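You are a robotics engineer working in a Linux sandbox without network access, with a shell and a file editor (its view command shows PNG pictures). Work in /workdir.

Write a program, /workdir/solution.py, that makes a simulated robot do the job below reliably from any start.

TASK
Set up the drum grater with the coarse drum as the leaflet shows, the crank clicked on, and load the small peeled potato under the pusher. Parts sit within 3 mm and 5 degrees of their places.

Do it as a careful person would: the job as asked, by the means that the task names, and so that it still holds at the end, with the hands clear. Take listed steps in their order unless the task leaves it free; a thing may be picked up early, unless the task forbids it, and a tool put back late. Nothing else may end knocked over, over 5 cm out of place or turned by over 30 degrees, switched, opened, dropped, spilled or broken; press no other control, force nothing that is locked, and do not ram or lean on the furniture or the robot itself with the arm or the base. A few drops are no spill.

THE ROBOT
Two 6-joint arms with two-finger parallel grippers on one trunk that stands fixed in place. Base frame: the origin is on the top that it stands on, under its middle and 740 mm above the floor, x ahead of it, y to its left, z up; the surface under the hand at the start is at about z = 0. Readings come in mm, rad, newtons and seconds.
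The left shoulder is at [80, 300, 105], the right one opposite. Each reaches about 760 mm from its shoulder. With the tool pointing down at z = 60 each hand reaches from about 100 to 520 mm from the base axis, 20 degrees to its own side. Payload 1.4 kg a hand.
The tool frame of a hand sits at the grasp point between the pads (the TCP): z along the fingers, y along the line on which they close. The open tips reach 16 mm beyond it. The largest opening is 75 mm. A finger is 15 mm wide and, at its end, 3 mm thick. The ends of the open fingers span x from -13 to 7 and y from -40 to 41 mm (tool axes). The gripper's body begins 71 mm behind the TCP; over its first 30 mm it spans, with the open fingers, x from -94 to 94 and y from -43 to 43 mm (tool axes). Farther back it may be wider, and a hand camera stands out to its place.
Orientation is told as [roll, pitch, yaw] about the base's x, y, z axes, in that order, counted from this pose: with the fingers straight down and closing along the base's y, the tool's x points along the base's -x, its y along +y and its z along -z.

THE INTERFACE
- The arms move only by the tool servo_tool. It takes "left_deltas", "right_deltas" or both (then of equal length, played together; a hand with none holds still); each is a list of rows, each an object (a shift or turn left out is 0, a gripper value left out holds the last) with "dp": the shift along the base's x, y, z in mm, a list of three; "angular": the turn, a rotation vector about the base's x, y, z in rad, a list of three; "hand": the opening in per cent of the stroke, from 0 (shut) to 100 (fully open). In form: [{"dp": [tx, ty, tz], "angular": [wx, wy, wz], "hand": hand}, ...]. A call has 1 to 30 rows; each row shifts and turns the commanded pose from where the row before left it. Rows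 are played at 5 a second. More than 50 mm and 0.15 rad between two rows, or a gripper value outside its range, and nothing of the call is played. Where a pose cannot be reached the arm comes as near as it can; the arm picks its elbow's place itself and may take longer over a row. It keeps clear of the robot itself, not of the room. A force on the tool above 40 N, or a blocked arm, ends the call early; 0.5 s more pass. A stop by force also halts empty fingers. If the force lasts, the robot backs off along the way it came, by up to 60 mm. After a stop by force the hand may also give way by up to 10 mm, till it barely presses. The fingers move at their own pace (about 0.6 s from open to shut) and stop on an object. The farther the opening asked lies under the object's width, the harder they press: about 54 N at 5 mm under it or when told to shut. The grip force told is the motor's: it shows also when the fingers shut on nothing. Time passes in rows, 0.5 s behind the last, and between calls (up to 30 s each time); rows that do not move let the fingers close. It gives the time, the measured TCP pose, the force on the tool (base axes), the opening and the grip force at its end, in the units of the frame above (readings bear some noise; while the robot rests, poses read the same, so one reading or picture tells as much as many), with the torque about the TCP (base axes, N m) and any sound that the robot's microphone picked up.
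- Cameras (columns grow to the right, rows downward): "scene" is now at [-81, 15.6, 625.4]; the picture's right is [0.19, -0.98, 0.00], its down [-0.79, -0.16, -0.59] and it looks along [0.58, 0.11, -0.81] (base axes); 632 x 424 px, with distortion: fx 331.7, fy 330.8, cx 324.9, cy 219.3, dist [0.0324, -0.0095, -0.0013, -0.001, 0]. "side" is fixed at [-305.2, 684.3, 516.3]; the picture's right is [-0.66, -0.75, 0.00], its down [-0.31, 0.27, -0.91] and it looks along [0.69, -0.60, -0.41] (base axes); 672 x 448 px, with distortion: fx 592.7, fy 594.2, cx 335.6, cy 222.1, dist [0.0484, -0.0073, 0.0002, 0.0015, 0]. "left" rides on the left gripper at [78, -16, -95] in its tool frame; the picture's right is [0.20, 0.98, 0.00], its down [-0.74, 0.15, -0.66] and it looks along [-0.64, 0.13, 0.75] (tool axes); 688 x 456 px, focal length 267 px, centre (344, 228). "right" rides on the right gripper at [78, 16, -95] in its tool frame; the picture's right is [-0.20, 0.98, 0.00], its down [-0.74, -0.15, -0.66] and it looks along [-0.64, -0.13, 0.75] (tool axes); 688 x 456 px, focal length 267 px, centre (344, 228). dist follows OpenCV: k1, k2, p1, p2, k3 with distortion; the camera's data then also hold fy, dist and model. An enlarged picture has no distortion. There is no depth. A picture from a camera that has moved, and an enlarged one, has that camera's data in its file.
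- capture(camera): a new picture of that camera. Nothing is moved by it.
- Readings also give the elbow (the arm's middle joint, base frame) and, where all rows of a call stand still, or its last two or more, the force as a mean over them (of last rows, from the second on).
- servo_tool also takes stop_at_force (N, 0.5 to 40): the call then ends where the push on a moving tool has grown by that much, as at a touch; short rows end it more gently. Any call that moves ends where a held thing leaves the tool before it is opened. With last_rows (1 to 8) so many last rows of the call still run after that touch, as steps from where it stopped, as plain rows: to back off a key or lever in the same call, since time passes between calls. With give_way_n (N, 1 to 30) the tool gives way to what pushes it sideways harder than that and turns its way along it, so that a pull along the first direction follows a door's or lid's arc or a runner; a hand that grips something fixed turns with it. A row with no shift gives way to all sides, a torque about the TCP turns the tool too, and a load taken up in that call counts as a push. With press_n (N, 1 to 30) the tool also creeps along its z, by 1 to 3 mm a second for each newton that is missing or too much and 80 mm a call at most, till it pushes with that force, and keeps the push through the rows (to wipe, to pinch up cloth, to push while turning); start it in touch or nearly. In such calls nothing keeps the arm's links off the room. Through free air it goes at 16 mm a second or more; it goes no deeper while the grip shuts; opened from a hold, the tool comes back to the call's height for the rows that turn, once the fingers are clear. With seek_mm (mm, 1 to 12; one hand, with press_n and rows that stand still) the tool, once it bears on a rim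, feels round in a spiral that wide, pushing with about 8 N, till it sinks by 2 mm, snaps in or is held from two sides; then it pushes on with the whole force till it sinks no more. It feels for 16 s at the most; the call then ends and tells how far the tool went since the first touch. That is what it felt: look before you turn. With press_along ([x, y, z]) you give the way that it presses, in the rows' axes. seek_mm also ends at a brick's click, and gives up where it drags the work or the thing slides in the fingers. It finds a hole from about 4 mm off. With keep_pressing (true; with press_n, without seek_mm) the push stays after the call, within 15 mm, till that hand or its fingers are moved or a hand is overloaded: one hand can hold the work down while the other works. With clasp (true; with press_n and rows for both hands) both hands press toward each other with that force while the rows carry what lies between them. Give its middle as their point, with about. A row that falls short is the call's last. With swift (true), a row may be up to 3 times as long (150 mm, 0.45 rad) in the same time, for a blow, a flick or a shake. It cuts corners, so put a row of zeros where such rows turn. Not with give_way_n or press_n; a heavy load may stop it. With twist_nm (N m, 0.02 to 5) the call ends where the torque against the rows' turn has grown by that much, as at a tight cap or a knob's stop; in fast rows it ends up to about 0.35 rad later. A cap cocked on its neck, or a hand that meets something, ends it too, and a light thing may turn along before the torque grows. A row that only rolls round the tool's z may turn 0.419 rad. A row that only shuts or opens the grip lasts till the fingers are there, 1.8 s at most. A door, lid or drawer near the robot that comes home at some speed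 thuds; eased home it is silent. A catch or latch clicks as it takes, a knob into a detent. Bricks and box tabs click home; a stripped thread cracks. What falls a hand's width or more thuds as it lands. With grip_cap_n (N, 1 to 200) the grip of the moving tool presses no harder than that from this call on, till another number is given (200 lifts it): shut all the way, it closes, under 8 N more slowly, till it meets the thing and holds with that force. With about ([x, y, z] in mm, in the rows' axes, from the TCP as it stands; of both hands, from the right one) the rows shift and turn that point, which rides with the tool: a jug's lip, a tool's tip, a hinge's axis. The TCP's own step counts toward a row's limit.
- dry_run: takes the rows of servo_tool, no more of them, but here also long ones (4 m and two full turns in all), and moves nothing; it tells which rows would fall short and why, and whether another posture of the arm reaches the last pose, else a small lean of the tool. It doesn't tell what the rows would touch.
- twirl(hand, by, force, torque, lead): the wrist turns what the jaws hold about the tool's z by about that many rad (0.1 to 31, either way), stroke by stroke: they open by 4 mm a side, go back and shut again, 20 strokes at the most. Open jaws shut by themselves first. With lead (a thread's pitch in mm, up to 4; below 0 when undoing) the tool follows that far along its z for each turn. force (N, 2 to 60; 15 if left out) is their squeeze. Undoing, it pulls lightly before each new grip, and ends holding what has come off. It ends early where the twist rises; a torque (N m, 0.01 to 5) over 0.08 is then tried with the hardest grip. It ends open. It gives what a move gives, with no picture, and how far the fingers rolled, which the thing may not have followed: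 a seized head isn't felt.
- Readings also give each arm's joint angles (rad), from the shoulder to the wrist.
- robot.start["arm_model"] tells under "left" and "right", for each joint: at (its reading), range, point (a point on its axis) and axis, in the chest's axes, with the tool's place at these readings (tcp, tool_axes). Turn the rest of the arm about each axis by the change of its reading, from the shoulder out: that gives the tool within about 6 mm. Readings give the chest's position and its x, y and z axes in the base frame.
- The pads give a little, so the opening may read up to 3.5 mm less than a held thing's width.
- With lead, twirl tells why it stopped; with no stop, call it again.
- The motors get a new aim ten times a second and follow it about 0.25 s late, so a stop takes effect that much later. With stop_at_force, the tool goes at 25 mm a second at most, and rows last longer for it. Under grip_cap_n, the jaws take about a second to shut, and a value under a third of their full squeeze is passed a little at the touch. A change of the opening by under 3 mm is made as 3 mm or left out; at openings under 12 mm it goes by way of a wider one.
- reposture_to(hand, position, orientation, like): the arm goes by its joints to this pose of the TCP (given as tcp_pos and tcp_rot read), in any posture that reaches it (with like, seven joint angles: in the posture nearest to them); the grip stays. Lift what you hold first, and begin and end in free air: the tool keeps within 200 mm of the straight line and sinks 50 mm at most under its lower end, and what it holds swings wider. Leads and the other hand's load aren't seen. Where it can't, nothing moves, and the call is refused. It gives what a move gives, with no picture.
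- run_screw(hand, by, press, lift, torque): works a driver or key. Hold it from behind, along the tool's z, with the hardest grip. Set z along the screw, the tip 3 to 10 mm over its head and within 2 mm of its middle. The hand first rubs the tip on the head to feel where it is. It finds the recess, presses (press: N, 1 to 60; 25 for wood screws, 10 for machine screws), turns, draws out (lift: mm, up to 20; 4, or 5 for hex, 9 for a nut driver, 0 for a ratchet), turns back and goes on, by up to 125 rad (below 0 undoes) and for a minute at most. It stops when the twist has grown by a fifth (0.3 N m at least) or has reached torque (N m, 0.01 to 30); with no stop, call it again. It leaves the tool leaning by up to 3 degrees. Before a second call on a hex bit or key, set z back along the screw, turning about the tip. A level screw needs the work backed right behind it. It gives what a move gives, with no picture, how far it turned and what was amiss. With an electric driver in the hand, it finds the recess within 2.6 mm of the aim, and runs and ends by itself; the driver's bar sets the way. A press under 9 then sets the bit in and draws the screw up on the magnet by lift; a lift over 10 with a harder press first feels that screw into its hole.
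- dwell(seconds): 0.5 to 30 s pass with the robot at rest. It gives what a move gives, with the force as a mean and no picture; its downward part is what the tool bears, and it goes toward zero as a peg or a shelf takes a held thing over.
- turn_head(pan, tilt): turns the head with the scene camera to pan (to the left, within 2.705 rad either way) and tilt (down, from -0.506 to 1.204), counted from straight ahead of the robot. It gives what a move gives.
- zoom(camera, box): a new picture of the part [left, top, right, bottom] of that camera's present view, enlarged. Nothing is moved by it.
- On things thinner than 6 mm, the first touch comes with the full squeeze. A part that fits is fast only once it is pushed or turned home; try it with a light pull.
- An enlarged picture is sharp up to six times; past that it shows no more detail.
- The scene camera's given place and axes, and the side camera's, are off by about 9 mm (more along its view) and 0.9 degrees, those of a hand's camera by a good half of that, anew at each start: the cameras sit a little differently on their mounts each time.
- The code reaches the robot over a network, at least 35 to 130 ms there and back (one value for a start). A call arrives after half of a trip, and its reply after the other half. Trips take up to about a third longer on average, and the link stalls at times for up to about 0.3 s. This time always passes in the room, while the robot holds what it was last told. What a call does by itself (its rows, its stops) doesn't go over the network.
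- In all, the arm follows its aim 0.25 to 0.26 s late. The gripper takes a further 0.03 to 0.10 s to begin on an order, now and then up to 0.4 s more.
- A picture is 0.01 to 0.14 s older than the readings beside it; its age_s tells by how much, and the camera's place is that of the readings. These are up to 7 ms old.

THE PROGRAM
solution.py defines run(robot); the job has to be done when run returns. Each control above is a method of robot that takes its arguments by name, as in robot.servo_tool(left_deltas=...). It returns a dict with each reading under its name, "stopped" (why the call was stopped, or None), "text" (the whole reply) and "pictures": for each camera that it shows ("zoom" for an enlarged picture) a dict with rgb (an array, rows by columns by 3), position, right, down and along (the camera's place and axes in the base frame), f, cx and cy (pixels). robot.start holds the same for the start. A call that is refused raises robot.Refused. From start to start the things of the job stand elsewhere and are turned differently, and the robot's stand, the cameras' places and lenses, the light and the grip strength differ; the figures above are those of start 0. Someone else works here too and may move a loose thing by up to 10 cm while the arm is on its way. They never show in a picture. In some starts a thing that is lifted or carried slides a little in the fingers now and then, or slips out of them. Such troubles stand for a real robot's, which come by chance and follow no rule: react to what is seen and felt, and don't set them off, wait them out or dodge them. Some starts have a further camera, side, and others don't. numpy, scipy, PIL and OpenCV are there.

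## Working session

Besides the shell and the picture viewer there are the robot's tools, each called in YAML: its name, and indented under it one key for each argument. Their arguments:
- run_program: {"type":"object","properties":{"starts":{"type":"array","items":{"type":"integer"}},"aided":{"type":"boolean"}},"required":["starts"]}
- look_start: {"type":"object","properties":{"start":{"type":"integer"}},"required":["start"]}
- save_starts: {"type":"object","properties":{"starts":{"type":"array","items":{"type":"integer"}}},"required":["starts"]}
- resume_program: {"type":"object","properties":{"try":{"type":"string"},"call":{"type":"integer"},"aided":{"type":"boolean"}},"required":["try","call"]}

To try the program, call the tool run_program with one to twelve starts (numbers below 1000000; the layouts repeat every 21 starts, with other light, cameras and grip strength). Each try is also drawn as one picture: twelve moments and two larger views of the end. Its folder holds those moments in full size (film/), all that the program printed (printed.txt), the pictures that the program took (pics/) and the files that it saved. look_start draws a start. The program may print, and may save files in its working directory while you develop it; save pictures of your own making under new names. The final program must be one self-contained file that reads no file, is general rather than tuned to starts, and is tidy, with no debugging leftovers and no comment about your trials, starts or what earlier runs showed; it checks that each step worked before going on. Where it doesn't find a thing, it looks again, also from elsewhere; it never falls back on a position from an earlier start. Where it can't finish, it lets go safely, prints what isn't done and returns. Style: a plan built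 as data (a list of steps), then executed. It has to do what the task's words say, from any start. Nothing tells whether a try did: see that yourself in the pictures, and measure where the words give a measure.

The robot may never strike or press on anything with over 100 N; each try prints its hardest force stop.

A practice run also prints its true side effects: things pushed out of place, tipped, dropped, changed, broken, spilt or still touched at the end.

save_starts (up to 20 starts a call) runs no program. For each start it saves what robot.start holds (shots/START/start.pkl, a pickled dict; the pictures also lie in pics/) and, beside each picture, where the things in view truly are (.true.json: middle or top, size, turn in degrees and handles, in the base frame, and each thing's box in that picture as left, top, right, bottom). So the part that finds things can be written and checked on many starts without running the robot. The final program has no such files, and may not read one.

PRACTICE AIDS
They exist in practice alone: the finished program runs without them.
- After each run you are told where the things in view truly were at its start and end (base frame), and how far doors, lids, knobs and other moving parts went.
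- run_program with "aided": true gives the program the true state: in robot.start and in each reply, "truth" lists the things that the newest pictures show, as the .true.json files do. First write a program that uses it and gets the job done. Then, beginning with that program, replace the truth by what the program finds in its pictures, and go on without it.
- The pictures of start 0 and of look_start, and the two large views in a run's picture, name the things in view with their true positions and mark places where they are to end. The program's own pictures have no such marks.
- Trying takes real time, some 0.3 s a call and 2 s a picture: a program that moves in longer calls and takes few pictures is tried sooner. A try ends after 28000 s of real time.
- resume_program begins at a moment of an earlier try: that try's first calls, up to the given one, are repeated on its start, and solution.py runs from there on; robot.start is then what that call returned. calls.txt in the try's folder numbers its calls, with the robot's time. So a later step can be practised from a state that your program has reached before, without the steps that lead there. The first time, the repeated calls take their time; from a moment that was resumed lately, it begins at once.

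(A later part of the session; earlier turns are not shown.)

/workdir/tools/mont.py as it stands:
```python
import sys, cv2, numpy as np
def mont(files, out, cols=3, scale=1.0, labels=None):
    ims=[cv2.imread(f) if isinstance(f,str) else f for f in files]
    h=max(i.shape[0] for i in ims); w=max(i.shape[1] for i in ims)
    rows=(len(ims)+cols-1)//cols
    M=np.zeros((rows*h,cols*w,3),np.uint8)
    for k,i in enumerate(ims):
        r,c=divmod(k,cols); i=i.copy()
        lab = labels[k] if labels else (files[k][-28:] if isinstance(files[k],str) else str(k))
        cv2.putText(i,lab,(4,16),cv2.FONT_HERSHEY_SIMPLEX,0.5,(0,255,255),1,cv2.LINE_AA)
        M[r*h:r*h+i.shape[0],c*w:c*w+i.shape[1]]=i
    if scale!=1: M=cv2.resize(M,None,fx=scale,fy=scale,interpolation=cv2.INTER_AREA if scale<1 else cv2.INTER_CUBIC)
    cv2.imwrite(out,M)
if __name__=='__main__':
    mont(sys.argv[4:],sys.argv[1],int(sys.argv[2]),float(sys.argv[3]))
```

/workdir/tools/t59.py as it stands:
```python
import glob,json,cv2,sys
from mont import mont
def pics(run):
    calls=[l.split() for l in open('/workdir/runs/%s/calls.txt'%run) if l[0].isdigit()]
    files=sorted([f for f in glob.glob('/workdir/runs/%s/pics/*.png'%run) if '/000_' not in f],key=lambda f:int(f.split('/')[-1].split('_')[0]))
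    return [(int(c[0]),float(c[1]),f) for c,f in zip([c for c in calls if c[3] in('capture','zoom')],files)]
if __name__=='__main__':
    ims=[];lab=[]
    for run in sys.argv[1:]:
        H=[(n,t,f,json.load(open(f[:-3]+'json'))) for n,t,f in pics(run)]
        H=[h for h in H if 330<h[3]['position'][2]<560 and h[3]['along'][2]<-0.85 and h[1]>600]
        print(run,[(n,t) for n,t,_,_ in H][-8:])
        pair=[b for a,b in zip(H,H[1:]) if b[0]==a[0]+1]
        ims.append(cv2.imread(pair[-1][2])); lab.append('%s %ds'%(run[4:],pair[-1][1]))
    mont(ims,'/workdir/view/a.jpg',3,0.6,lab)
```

View /workdir/view/a.jpg

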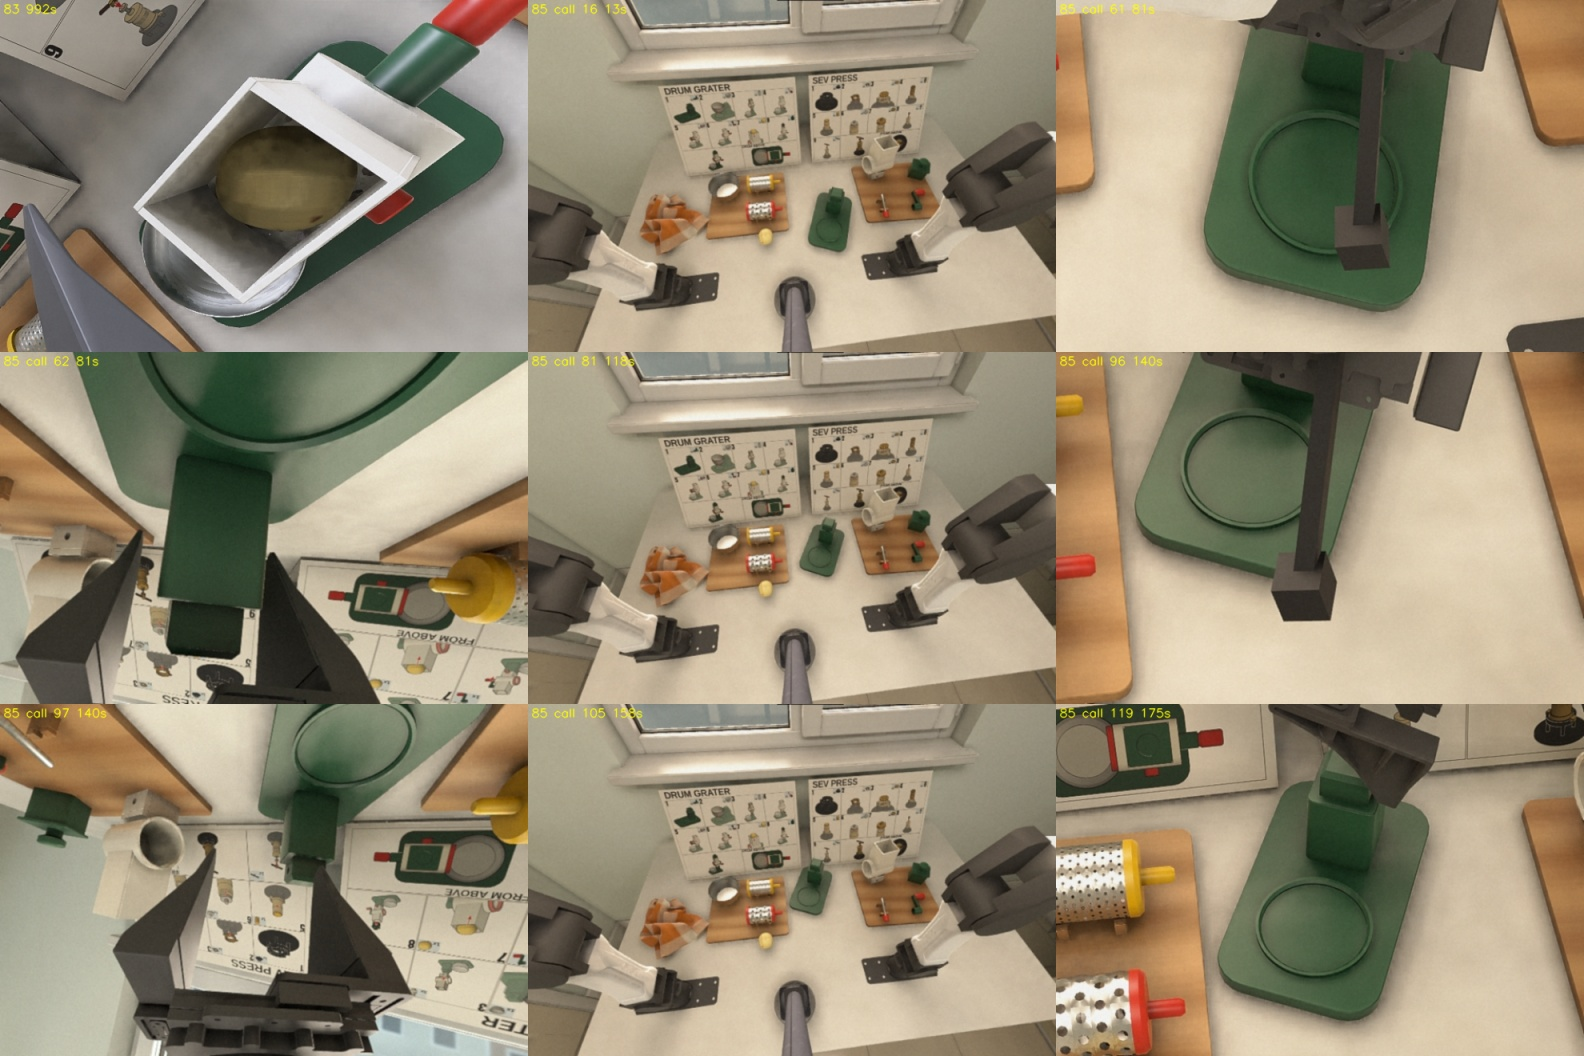

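View /workdir/runs/043_start76/film.png

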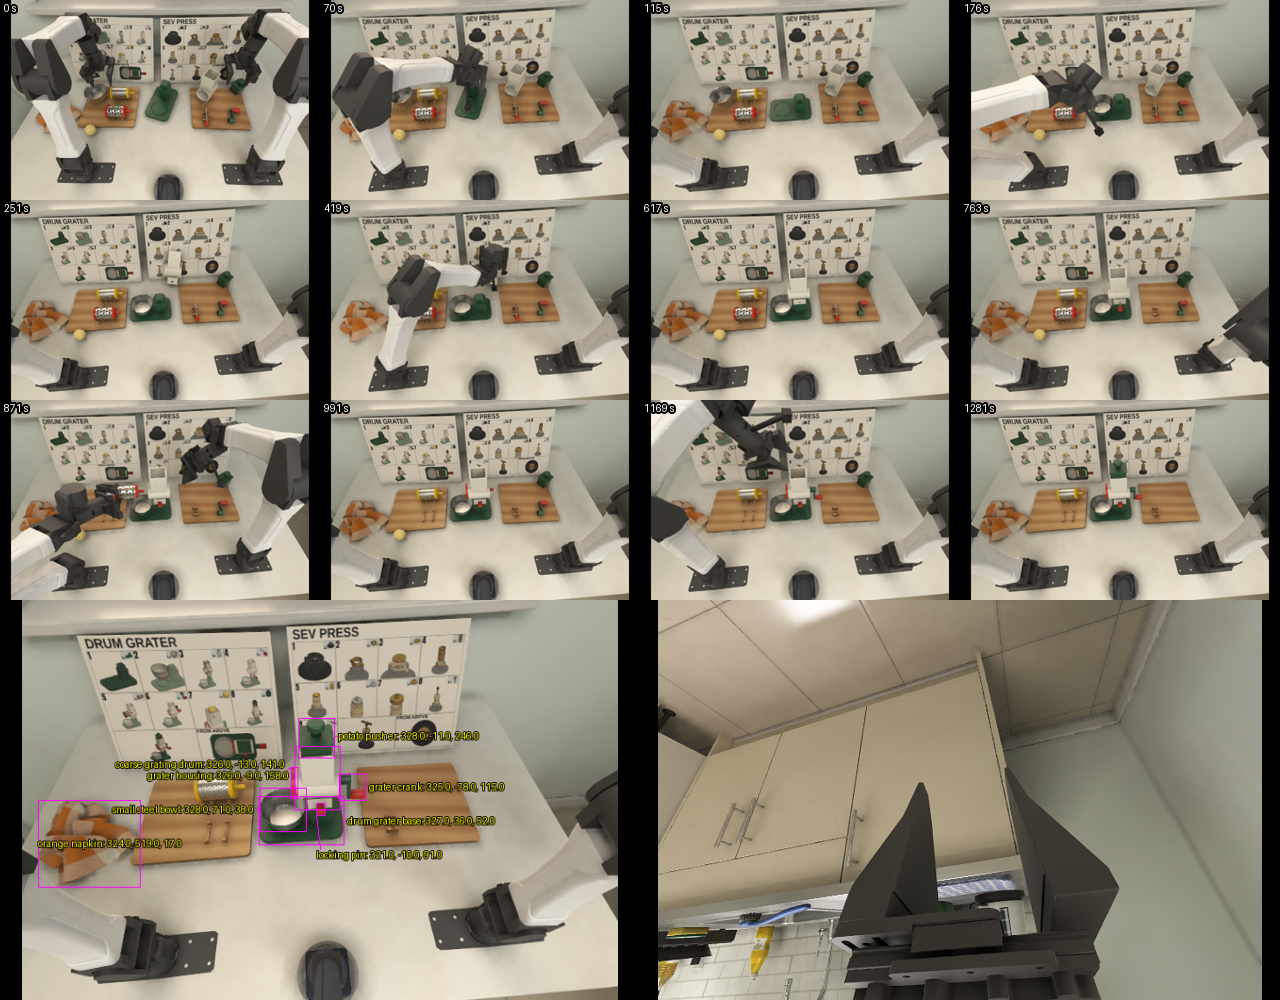

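View /workdir/runs/043_start78/film.png

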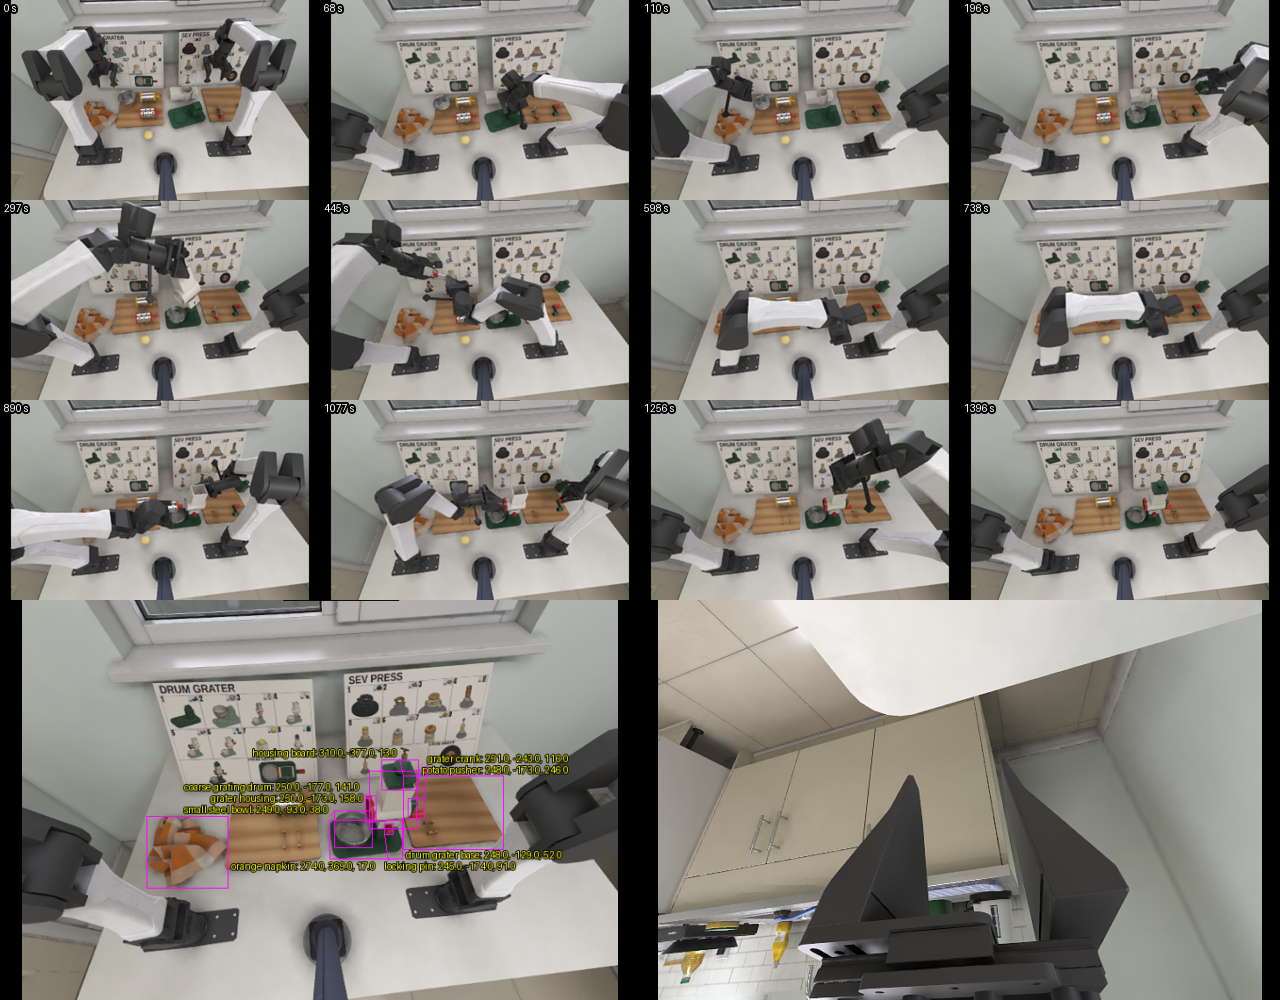

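```bash
cd /workdir; echo "file access / truth / debug:"; grep -n -E "open\(|pickle|imread|imwrite|np\.(load|save)|truth|print\(|import " solution.py; echo "words in comments:"; grep -n -i -E "(#|\"\"\").*\b(trial|tries|run|runs|start|starts|earlier|tuned|debug|todo)\b" solution.py | cut -c1-170; python -m pyflakes solution.py 2>&1 | head
```

```text
file access / truth / debug:
7:import collections
8:import functools
9:import itertools
10:import math
11:import re
13:import cv2
14:import numpy as np
15:from scipy.spatial.distance import cdist
16:from scipy.spatial.transform import Rotation
1151:        print('Trouble: %s.' % trouble)
2872:            print('Not done: %s.' % step.aim)
words in comments:
183:    """A convex body lofted through rings of corners that run anticlockwise."""
1069:        """Postures to pass through from start to goal, or None."""
1147:    """Runs an action; a trouble in it is told, and ends only that action."""
1173:    """The covariance of these errors at the start, where they turn the tool more than they shift it."""
python3.13: No module named pyflakes
```

run_program:
  starts: [86,88,89,90,91]

```text
start 86: the program ran to its end; ended at 1116 s after 863 calls; force stops 0; side effects: none; picture: runs/045_start86/film.png
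truly, at the start (base frame, mm): drum grater base middle [216.0, 25.0, 52.0], turned 21.0 degrees; small steel bowl middle [306.0, 346.0, 35.0], turned -90.0 degrees; grater housing middle [341.0, -181.0, 88.0], turned -57.0 degrees; locking pin middle [187.0, -165.0, 31.0], turned -87.0 degrees; coarse grating drum middle [203.0, 216.0, 41.0], turned 90.0 degrees; small peeled potato middle [196.0, 344.0, 31.0], turned -70.0 degrees; potato pusher middle [341.0, -385.0, 42.0], turned 131.0 degrees; grater crank middle [204.0, -288.0, 21.0], turned 0.0 degrees; drum grater leaflet middle [521.0, 268.0, 133.0], turned -91.0 degrees; fine grating drum middle [308.0, 216.0, 41.0], turned 90.0 degrees; sev press leaflet middle [507.0, -173.0, 133.0], turned -90.0 degrees; drum board middle [258.0, 274.0, 12.0], turned -90.0 degrees; housing board middle [258.0, -230.0, 13.0], turned -90.0 degrees; orange napkin middle [224.0, 519.0, 17.0], its own corners [[325.0, 587.0, 1.0], [278.0, 512.0, 1.0], [158.0, 430.0, 1.0], [113.0, 533.0, 1.0]], 28% lying open
truly, at the end (base frame, mm): drum grater base middle [276.0, 19.0, 52.0], turned -90.0 degrees; small steel bowl middle [275.0, 55.0, 38.0], turned -76.0 degrees; grater housing middle [277.0, -26.0, 158.0], turned -90.0 degrees; locking pin middle [272.0, -27.0, 91.0], turned 89.0 degrees; coarse grating drum middle [277.0, -30.0, 141.0], turned -180.0 degrees; small peeled potato middle [278.0, -27.0, 188.0], turned -7.0 degrees; potato pusher middle [276.0, -27.0, 246.0], turned -89.0 degrees; grater crank middle [277.0, -95.0, 115.0], turned -163.0 degrees; orange napkin middle [224.0, 518.0, 16.0], its own corners [[325.0, 587.0, 1.0], [278.0, 512.0, 1.0], [158.0, 431.0, 1.0], [113.0, 533.0, 1.0]], 28% lying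 open; drum board middle [258.0, 274.0, 12.0], turned -90.0 degrees

start 88: the program ran to its end; ended at 1484 s after 1251 calls; force stops 0; side effects: none; picture: runs/045_start88/film.png
truly, at the start (base frame, mm): drum grater base middle [367.0, 35.0, 52.0], turned -25.0 degrees; small steel bowl middle [389.0, 344.0, 35.0], turned -89.0 degrees; grater housing middle [418.0, -161.0, 88.0], turned 37.0 degrees; locking pin middle [286.0, -154.0, 31.0], turned -85.0 degrees; coarse grating drum middle [288.0, 213.0, 41.0], turned 91.0 degrees; small peeled potato middle [279.0, 340.0, 31.0], turned -69.0 degrees; potato pusher middle [414.0, -313.0, 47.0], turned 120.0 degrees; grater crank middle [306.0, -276.0, 21.0], turned 1.0 degrees; fine grating drum middle [393.0, 214.0, 41.0], turned 91.0 degrees; drum board middle [342.0, 271.0, 12.0], turned -89.0 degrees; housing board middle [359.0, -216.0, 13.0], turned -89.0 degrees; drum grater leaflet middle [613.0, 292.0, 133.0], turned -90.0 degrees; sev press leaflet middle [607.0, -173.0, 133.0], turned -90.0 degrees; orange napkin middle [324.0, 519.0, 17.0], its own corners [[425.0, 587.0, 1.0], [378.0, 512.0, 1.0], [258.0, 431.0, 1.0], [213.0, 533.0, 1.0]], 28% lying open
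truly, at the end (base frame, mm): drum grater base middle [328.0, 29.0, 52.0], turned -89.0 degrees; small steel bowl middle [330.0, 65.0, 38.0], turned -54.0 degrees; grater housing middle [329.0, -15.0, 158.0], turned -88.0 degrees; locking pin middle [324.0, -16.0, 91.0], turned -88.0 degrees; coarse grating drum middle [329.0, -18.0, 141.0], turned -176.0 degrees; small peeled potato middle [327.0, -17.0, 188.0], turned -84.0 degrees; potato pusher middle [327.0, -14.0, 245.0], turned 92.0 degrees; grater crank middle [332.0, -84.0, 116.0], turned -20.0 degrees; orange napkin middle [324.0, 519.0, 17.0], its own corners [[425.0, 587.0, 1.0], [378.0, 512.0, 1.0], [258.0, 431.0, 1.0], [213.0, 533.0, 1.0]], 28% lying open
Trouble: the pusher does not go in.

start 89: the program ran to its end; ended at 1271 s after 1058 calls; force stops 0; side effects: none; picture: runs/045_start89/film.png
truly, at the start (base frame, mm): drum grater base middle [255.0, -127.0, 52.0], turned -95.0 degrees; small steel bowl middle [356.0, 196.0, 35.0], turned -90.0 degrees; grater housing middle [340.0, -342.0, 88.0], turned 136.0 degrees; locking pin middle [237.0, -315.0, 31.0], turned -87.0 degrees; coarse grating drum middle [253.0, 66.0, 41.0], turned 90.0 degrees; small peeled potato middle [201.0, 166.0, 31.0], turned 178.0 degrees; potato pusher middle [216.0, -534.0, 42.0], turned 56.0 degrees; grater crank middle [254.0, -438.0, 21.0], turned 0.0 degrees; sev press leaflet middle [557.0, -323.0, 133.0], turned -90.0 degrees; housing board middle [308.0, -380.0, 13.0], turned -90.0 degrees; orange napkin middle [274.0, 369.0, 17.0], its own corners [[375.0, 437.0, 1.0], [328.0, 362.0, 1.0], [208.0, 280.0, 1.0], [163.0, 383.0, 1.0]], 28% lying open; drum grater leaflet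 middle [562.0, 147.0, 133.0], turned -94.0 degrees; drum board middle [308.0, 124.0, 12.0], turned -90.0 degrees; fine grating drum middle [358.0, 66.0, 41.0], turned 90.0 degrees
truly, at the end (base frame, mm): drum grater base middle [278.0, -126.0, 52.0], turned -91.0 degrees; small steel bowl middle [279.0, -91.0, 38.0], turned -72.0 degrees; grater housing middle [276.0, -171.0, 158.0], turned -92.0 degrees; locking pin middle [271.0, -171.0, 91.0], turned -92.0 degrees; coarse grating drum middle [276.0, -175.0, 141.0], turned 179.0 degrees; small peeled potato middle [276.0, -174.0, 189.0], turned 114.0 degrees; potato pusher middle [277.0, -170.0, 247.0], turned 88.0 degrees; grater crank middle [274.0, -240.0, 116.0], turned -153.0 degrees; orange napkin middle [274.0, 369.0, 17.0], its own corners [[375.0, 437.0, 1.0], [328.0, 362.0, 1.0], [208.0, 280.0, 1.0], [163.0, 383.0, 1.0]], 28% lying open; housing board middle [308.0, -380.0, 13.0], turned -90.0 degrees
truly, parts that move: window handle turns from 0 (shut) to 90 (open) degrees: 0 at the start, 0 to 0 on the way, 0 at the end

start 90: the program ran to its end; ended at 2242 s after 1992 calls; force stops 0; side effects: none; picture: runs/045_start90/film.png
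truly, at the start (base frame, mm): drum grater base middle [280.0, -124.0, 52.0], turned -87.0 degrees; small steel bowl middle [356.0, 196.0, 35.0], turned -90.0 degrees; grater housing middle [414.0, -216.0, 31.0], turned 15.0 degrees; locking pin middle [232.0, -330.0, 31.0], turned -88.0 degrees; coarse grating drum middle [253.0, 66.0, 41.0], turned 90.0 degrees; small peeled potato middle [163.0, 200.0, 21.0], turned 114.0 degrees; potato pusher middle [388.0, -474.0, 47.0], turned 162.0 degrees; grater crank middle [247.0, -453.0, 21.0], turned -1.0 degrees; orange napkin middle [274.0, 369.0, 17.0], its own corners [[375.0, 437.0, 1.0], [328.0, 362.0, 1.0], [208.0, 280.0, 1.0], [163.0, 383.0, 1.0]], 28% lying open; sev press leaflet middle [584.0, -326.0, 133.0], turned -90.0 degrees; housing board middle [302.0, -396.0, 13.0], turned -91.0 degrees; drum grater leaflet middle [558.0, 183.0, 133.0], turned -87.0 degrees; drum board middle [308.0, 124.0, 12.0], turned -90.0 degrees; fine grating drum middle [358.0, 66.0, 41.0], turned 90.0 degrees
truly, at the end (base frame, mm): drum grater base middle [281.0, -124.0, 52.0], turned -87.0 degrees; small steel bowl middle [279.0, -90.0, 38.0], turned -63.0 degrees; grater housing middle [283.0, -169.0, 158.0], turned -87.0 degrees; locking pin middle [277.0, -170.0, 91.0], turned -86.0 degrees; coarse grating drum middle [283.0, -172.0, 141.0], turned -176.0 degrees; small peeled potato middle [282.0, -167.0, 188.0], turned 49.0 degrees; potato pusher middle [282.0, -171.0, 246.0], turned 93.0 degrees; grater crank middle [287.0, -238.0, 115.0], turned -17.0 degrees; orange napkin middle [274.0, 369.0, 17.0], its own corners [[375.0, 437.0, 1.0], [328.0, 362.0, 1.0], [208.0, 280.0, 1.0], [163.0, 383.0, 1.0]],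 28% lying open; housing board middle [302.0, -396.0, 13.0], turned -91.0 degrees
Trouble: the pin does not go in.
Trouble: the pin does not go in.
Trouble: a move ended early: stopped in row 9 (right hand): the held thing left the tool; the commanded pose is now the measured one.
Trouble: the fingers did not close on the pusher.

start 91: the program ran to its end; ended at 1268 s after 954 calls; force stops 0; side effects: none; picture: runs/045_start91/film.png
truly, at the start (base frame, mm): drum grater base middle [278.0, -137.0, 52.0], turned -85.0 degrees; small steel bowl middle [348.0, 187.0, 35.0], turned -93.0 degrees; grater housing middle [375.0, -309.0, 88.0], turned 90.0 degrees; locking pin middle [248.0, -330.0, 31.0], turned -87.0 degrees; coarse grating drum middle [239.0, 63.0, 41.0], turned 88.0 degrees; small peeled potato middle [193.0, 194.0, 31.0], turned -108.0 degrees; potato pusher middle [355.0, -462.0, 47.0], turned 12.0 degrees; grater crank middle [265.0, -452.0, 21.0], turned 0.0 degrees; orange napkin middle [274.0, 369.0, 17.0], its own corners [[375.0, 437.0, 1.0], [328.0, 362.0, 1.0], [208.0, 281.0, 1.0], [163.0, 383.0, 1.0]], 28% lying open; drum grater leaflet middle [532.0, 157.0, 133.0], turned -91.0 degrees; sev press leaflet middle [557.0, -323.0, 133.0], turned -90.0 degrees; housing board middle [319.0, -394.0, 13.0], turned -90.0 degrees; drum board middle [296.0, 118.0, 12.0], turned -93.0 degrees; fine grating drum middle [344.0, 58.0, 41.0], turned 88.0 degrees
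truly, at the end (base frame, mm): drum grater base middle [278.0, -137.0, 52.0], turned -85.0 degrees; small steel bowl middle [275.0, -103.0, 38.0], turned -72.0 degrees; grater housing middle [283.0, -182.0, 158.0], turned -85.0 degrees; locking pin middle [278.0, -182.0, 91.0], turned -84.0 degrees; coarse grating drum middle [283.0, -186.0, 141.0], turned -174.0 degrees; small peeled potato middle [284.0, -186.0, 189.0], turned -149.0 degrees; potato pusher middle [284.0, -182.0, 246.0], turned 95.0 degrees; grater crank middle [289.0, -251.0, 115.0], turned -120.0 degrees; orange napkin middle [274.0, 369.0, 17.0], its own corners [[375.0, 437.0, 1.0], [328.0, 362.0, 1.0], [208.0, 281.0, 1.0], [163.0, 383.0, 1.0]], 28% lying open; housing board middle [319.0, -394.0, 13.0], turned -90.0 degrees
Trouble: the pin lies askew in the fingers.
Trouble: the pin lies askew in the fingers.
```

```bash
cd /workdir; cmp solution.py view/final_a.py && cmp solution.py runs/045_start91/solution.py && echo "solution.py is the tested file"; python - <<'EOF'
import numpy as np
# true end readings: base(x,y,turn) bowl housing(+turn) pin drum crank pusher(+turn)
D={76:((327,36,-91),(328,71,38),(326,-9,158,-91),(321,-10,91),(326,-13,141),(325,-78,115),(328,-11,246,-91)),
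77:((327,36,-90),(329,72,38),(327,-8,158,-92),(322,-9,91),(327,-11,141),(324,-77,115),(329,-7,246,88)),
78:((248,-129,-89),(249,-93,38),(250,-173,158,-89),(245,-174,91),(250,-177,141),(251,-243,116),(248,-173,246,91)),
79:((268,-128,-90),(268,-94,38),(268,-172,158,-89),(263,-173,91),(268,-176,141),(269,-242,116),(269,-172,245,-89)),
80:((280,30,-90),(282,65,38),(280,-14,158,-89),(275,-15,91),(280,-18,141),(281,-83,115),(279,-14,246,91)),
81:((274,-130,-87),(273,-95,38),(277,-174,158,-87),(272,-176,91),(277,-178,141),(279,-244,116),(277,-174,245,93)),
82:((321,25,-90),(322,61,38),(321,-19,158,-89),(316,-20,91),(321,-23,141),(323,-89,115),(322,-20,246,-89)),
83:((320,-132,-89),(321,-96,38),(320,-176,158,-87),(316,-177,91),(321,-180,141),(325,-245,115),(319,-175,246,-87)),
84:((275,33,-91),(276,68,38),(274,-11,158,-90),(268,-12,91),(274,-15,141),(272,-80,116),(272,-11,247,-90)),
85:((327,-122,-91),(328,-87,38),(326,-166,158,-89),(321,-167,91),(326,-170,141),(327,-236,115),(324,-167,246,91)),
86:((276,19,-90),(275,55,38),(277,-26,158,-90),(272,-27,91),(277,-30,141),(277,-95,115),(276,-27,246,-89)),
88:((328,29,-89),(330,65,38),(329,-15,158,-88),(324,-16,91),(329,-18,141),(332,-84,116),(327,-14,245,92)),
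89:((278,-126,-91),(279,-91,38),(276,-171,158,-92),(271,-171,91),(276,-175,141),(274,-240,116),(277,-170,247,88)),
90:((281,-124,-87),(279,-90,38),(283,-169,158,-87),(277,-170,91),(283,-172,141),(287,-238,115),(282,-171,246,93)),
91:((278,-137,-85),(275,-103,38),(283,-182,158,-85),(278,-182,91),(283,-186,141),(289,-251,115),(284,-182,246,95))}
def rel(p,o,a):
    a=np.radians(a+90); d=np.array(p[:2],float)-o[:2]; return np.array([np.cos(a)*d[0]+np.sin(a)*d[1],-np.sin(a)*d[0]+np.cos(a)*d[1],p[2]])
for s,(b,bo,h,pi,dr,cr,pu) in D.items():
    e=[rel(bo,b,b[2])-(0,36,38),rel(h,b,b[2])-(0,-44,158),rel(pi,h,h[3])-(-5,-1,91),rel(dr,h,h[3])-(0,-4,141),rel(cr,h,h[3])-(0,-69,116),rel(pu,h,h[3])-(0,0,246)]
    print(s,' '.join('%s %.1f'%(n,np.linalg.norm(v)) for n,v in zip('bowl housing pin drum crank pusher'.split(),e)),'turn',h[3]-b[2],(pu[3]-h[3]+90)%180-90)
EOF
cat runs/04[345]_*/printed.txt | cut -c1-110 | sed 's/row [0-9]* ([a-z]* hand)//' | sort | uniq -c | sort -rn; grep -c "left the tool" runs/04[345]_*/printed.txt | grep -v ":0"
cd tools; python - <<'EOF'
from t59 import *
import numpy as np
ims=[];lab=[]
for run in ('045_start86','045_start90','045_start88'):
    P=pics(run)[-9:]; im=cv2.imread(P[4][2]); ims.append(im); lab.append(run)
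mont(ims,'/workdir/view/a.jpg',3,0.8,lab)
EOF
```

```text
solution.py is the tested file
76 bowl 1.1 housing 1.0 pin 0.1 drum 0.1 crank 1.0 pusher 2.8 turn 0 0
77 bowl 2.0 housing 0.0 pin 0.2 drum 1.0 crank 1.2 pusher 2.2 turn -2 0
78 bowl 1.6 housing 1.2 pin 0.1 drum 0.1 crank 1.0 pusher 2.0 turn 0 0
79 bowl 2.0 housing 0.0 pin 0.1 drum 0.1 crank 1.0 pusher 1.4 turn 1 0
80 bowl 2.2 housing 0.0 pin 0.1 drum 0.1 crank 1.0 pusher 1.0 turn 1 0
81 bowl 1.3 housing 0.7 pin 0.7 drum 0.2 crank 1.9 pusher 1.0 turn 0 0
82 bowl 1.0 housing 0.0 pin 0.1 drum 0.1 crank 1.6 pusher 1.4 turn 1 0
83 bowl 1.6 housing 0.8 pin 1.0 drum 0.8 crank 1.7 pusher 1.4 turn 2 0
84 bowl 1.1 housing 0.2 pin 1.0 drum 0.0 crank 2.0 pusher 2.2 turn 1 0
85 bowl 1.1 housing 0.2 pin 0.1 drum 0.1 crank 1.4 pusher 2.2 turn 2 0
86 bowl 1.0 housing 1.4 pin 0.0 drum 0.0 crank 1.0 pusher 1.4 turn 0 1
88 bowl 2.6 housing 0.2 pin 0.2 drum 1.0 crank 0.6 pusher 2.4 turn 1 0
89 bowl 1.1 housing 1.6 pin 0.8 drum 0.1 crank 0.4 pusher 1.7 turn -1 0
90 bowl 2.0 housing 1.1 pin 1.1 drum 1.0 crank 1.1 pusher 2.2 turn 0 0
91 bowl 1.9 housing 1.6 pin 1.4 drum 0.3 crank 1.0 pusher 1.0 turn 0 0
      4 Trouble: the pin lies askew in the fingers.
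      3 Trouble: the housing is not where it was.
      2 Trouble: the pin does not go in.
      2 Trouble: the housing is turned otherwise than it seemed.
      2 Trouble: the crank is not where it was.
      2 Trouble: a move ended early: stopped in : the held thing left the tool; the commanded pose i
      2 Trouble: a move ended early: stopped in : the held thing left the tool; the commanded pose 
      1 Trouble: the right arm finds no free way.
      1 Trouble: the pusher does not go in.
      1 Trouble: the housing lies otherwise than it seemed.
      1 Trouble: the fingers did not close on the pusher.
      1 Trouble: the base is not where it was.
      1 Trouble: a move ended early: stopped in : the held thing left the tool; the commanded pose is
      1 Trouble: a move ended early: stopped in : the arm was blocked; the commanded pose is now the 
runs/043_start76/printed.txt:1
runs/043_start80/printed.txt:1
runs/044_start85/printed.txt:2
runs/045_start90/printed.txt:1
```

View /workdir/view/a.jpg

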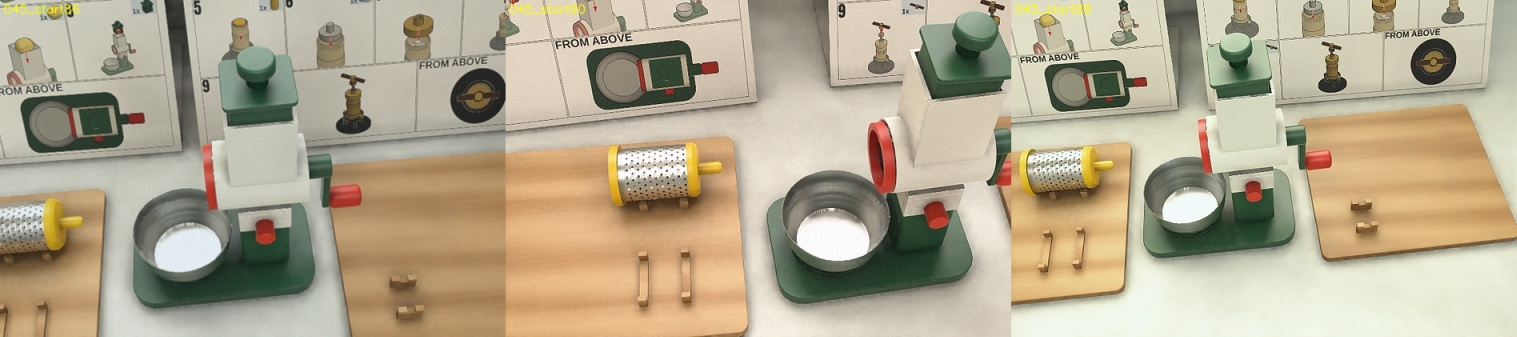

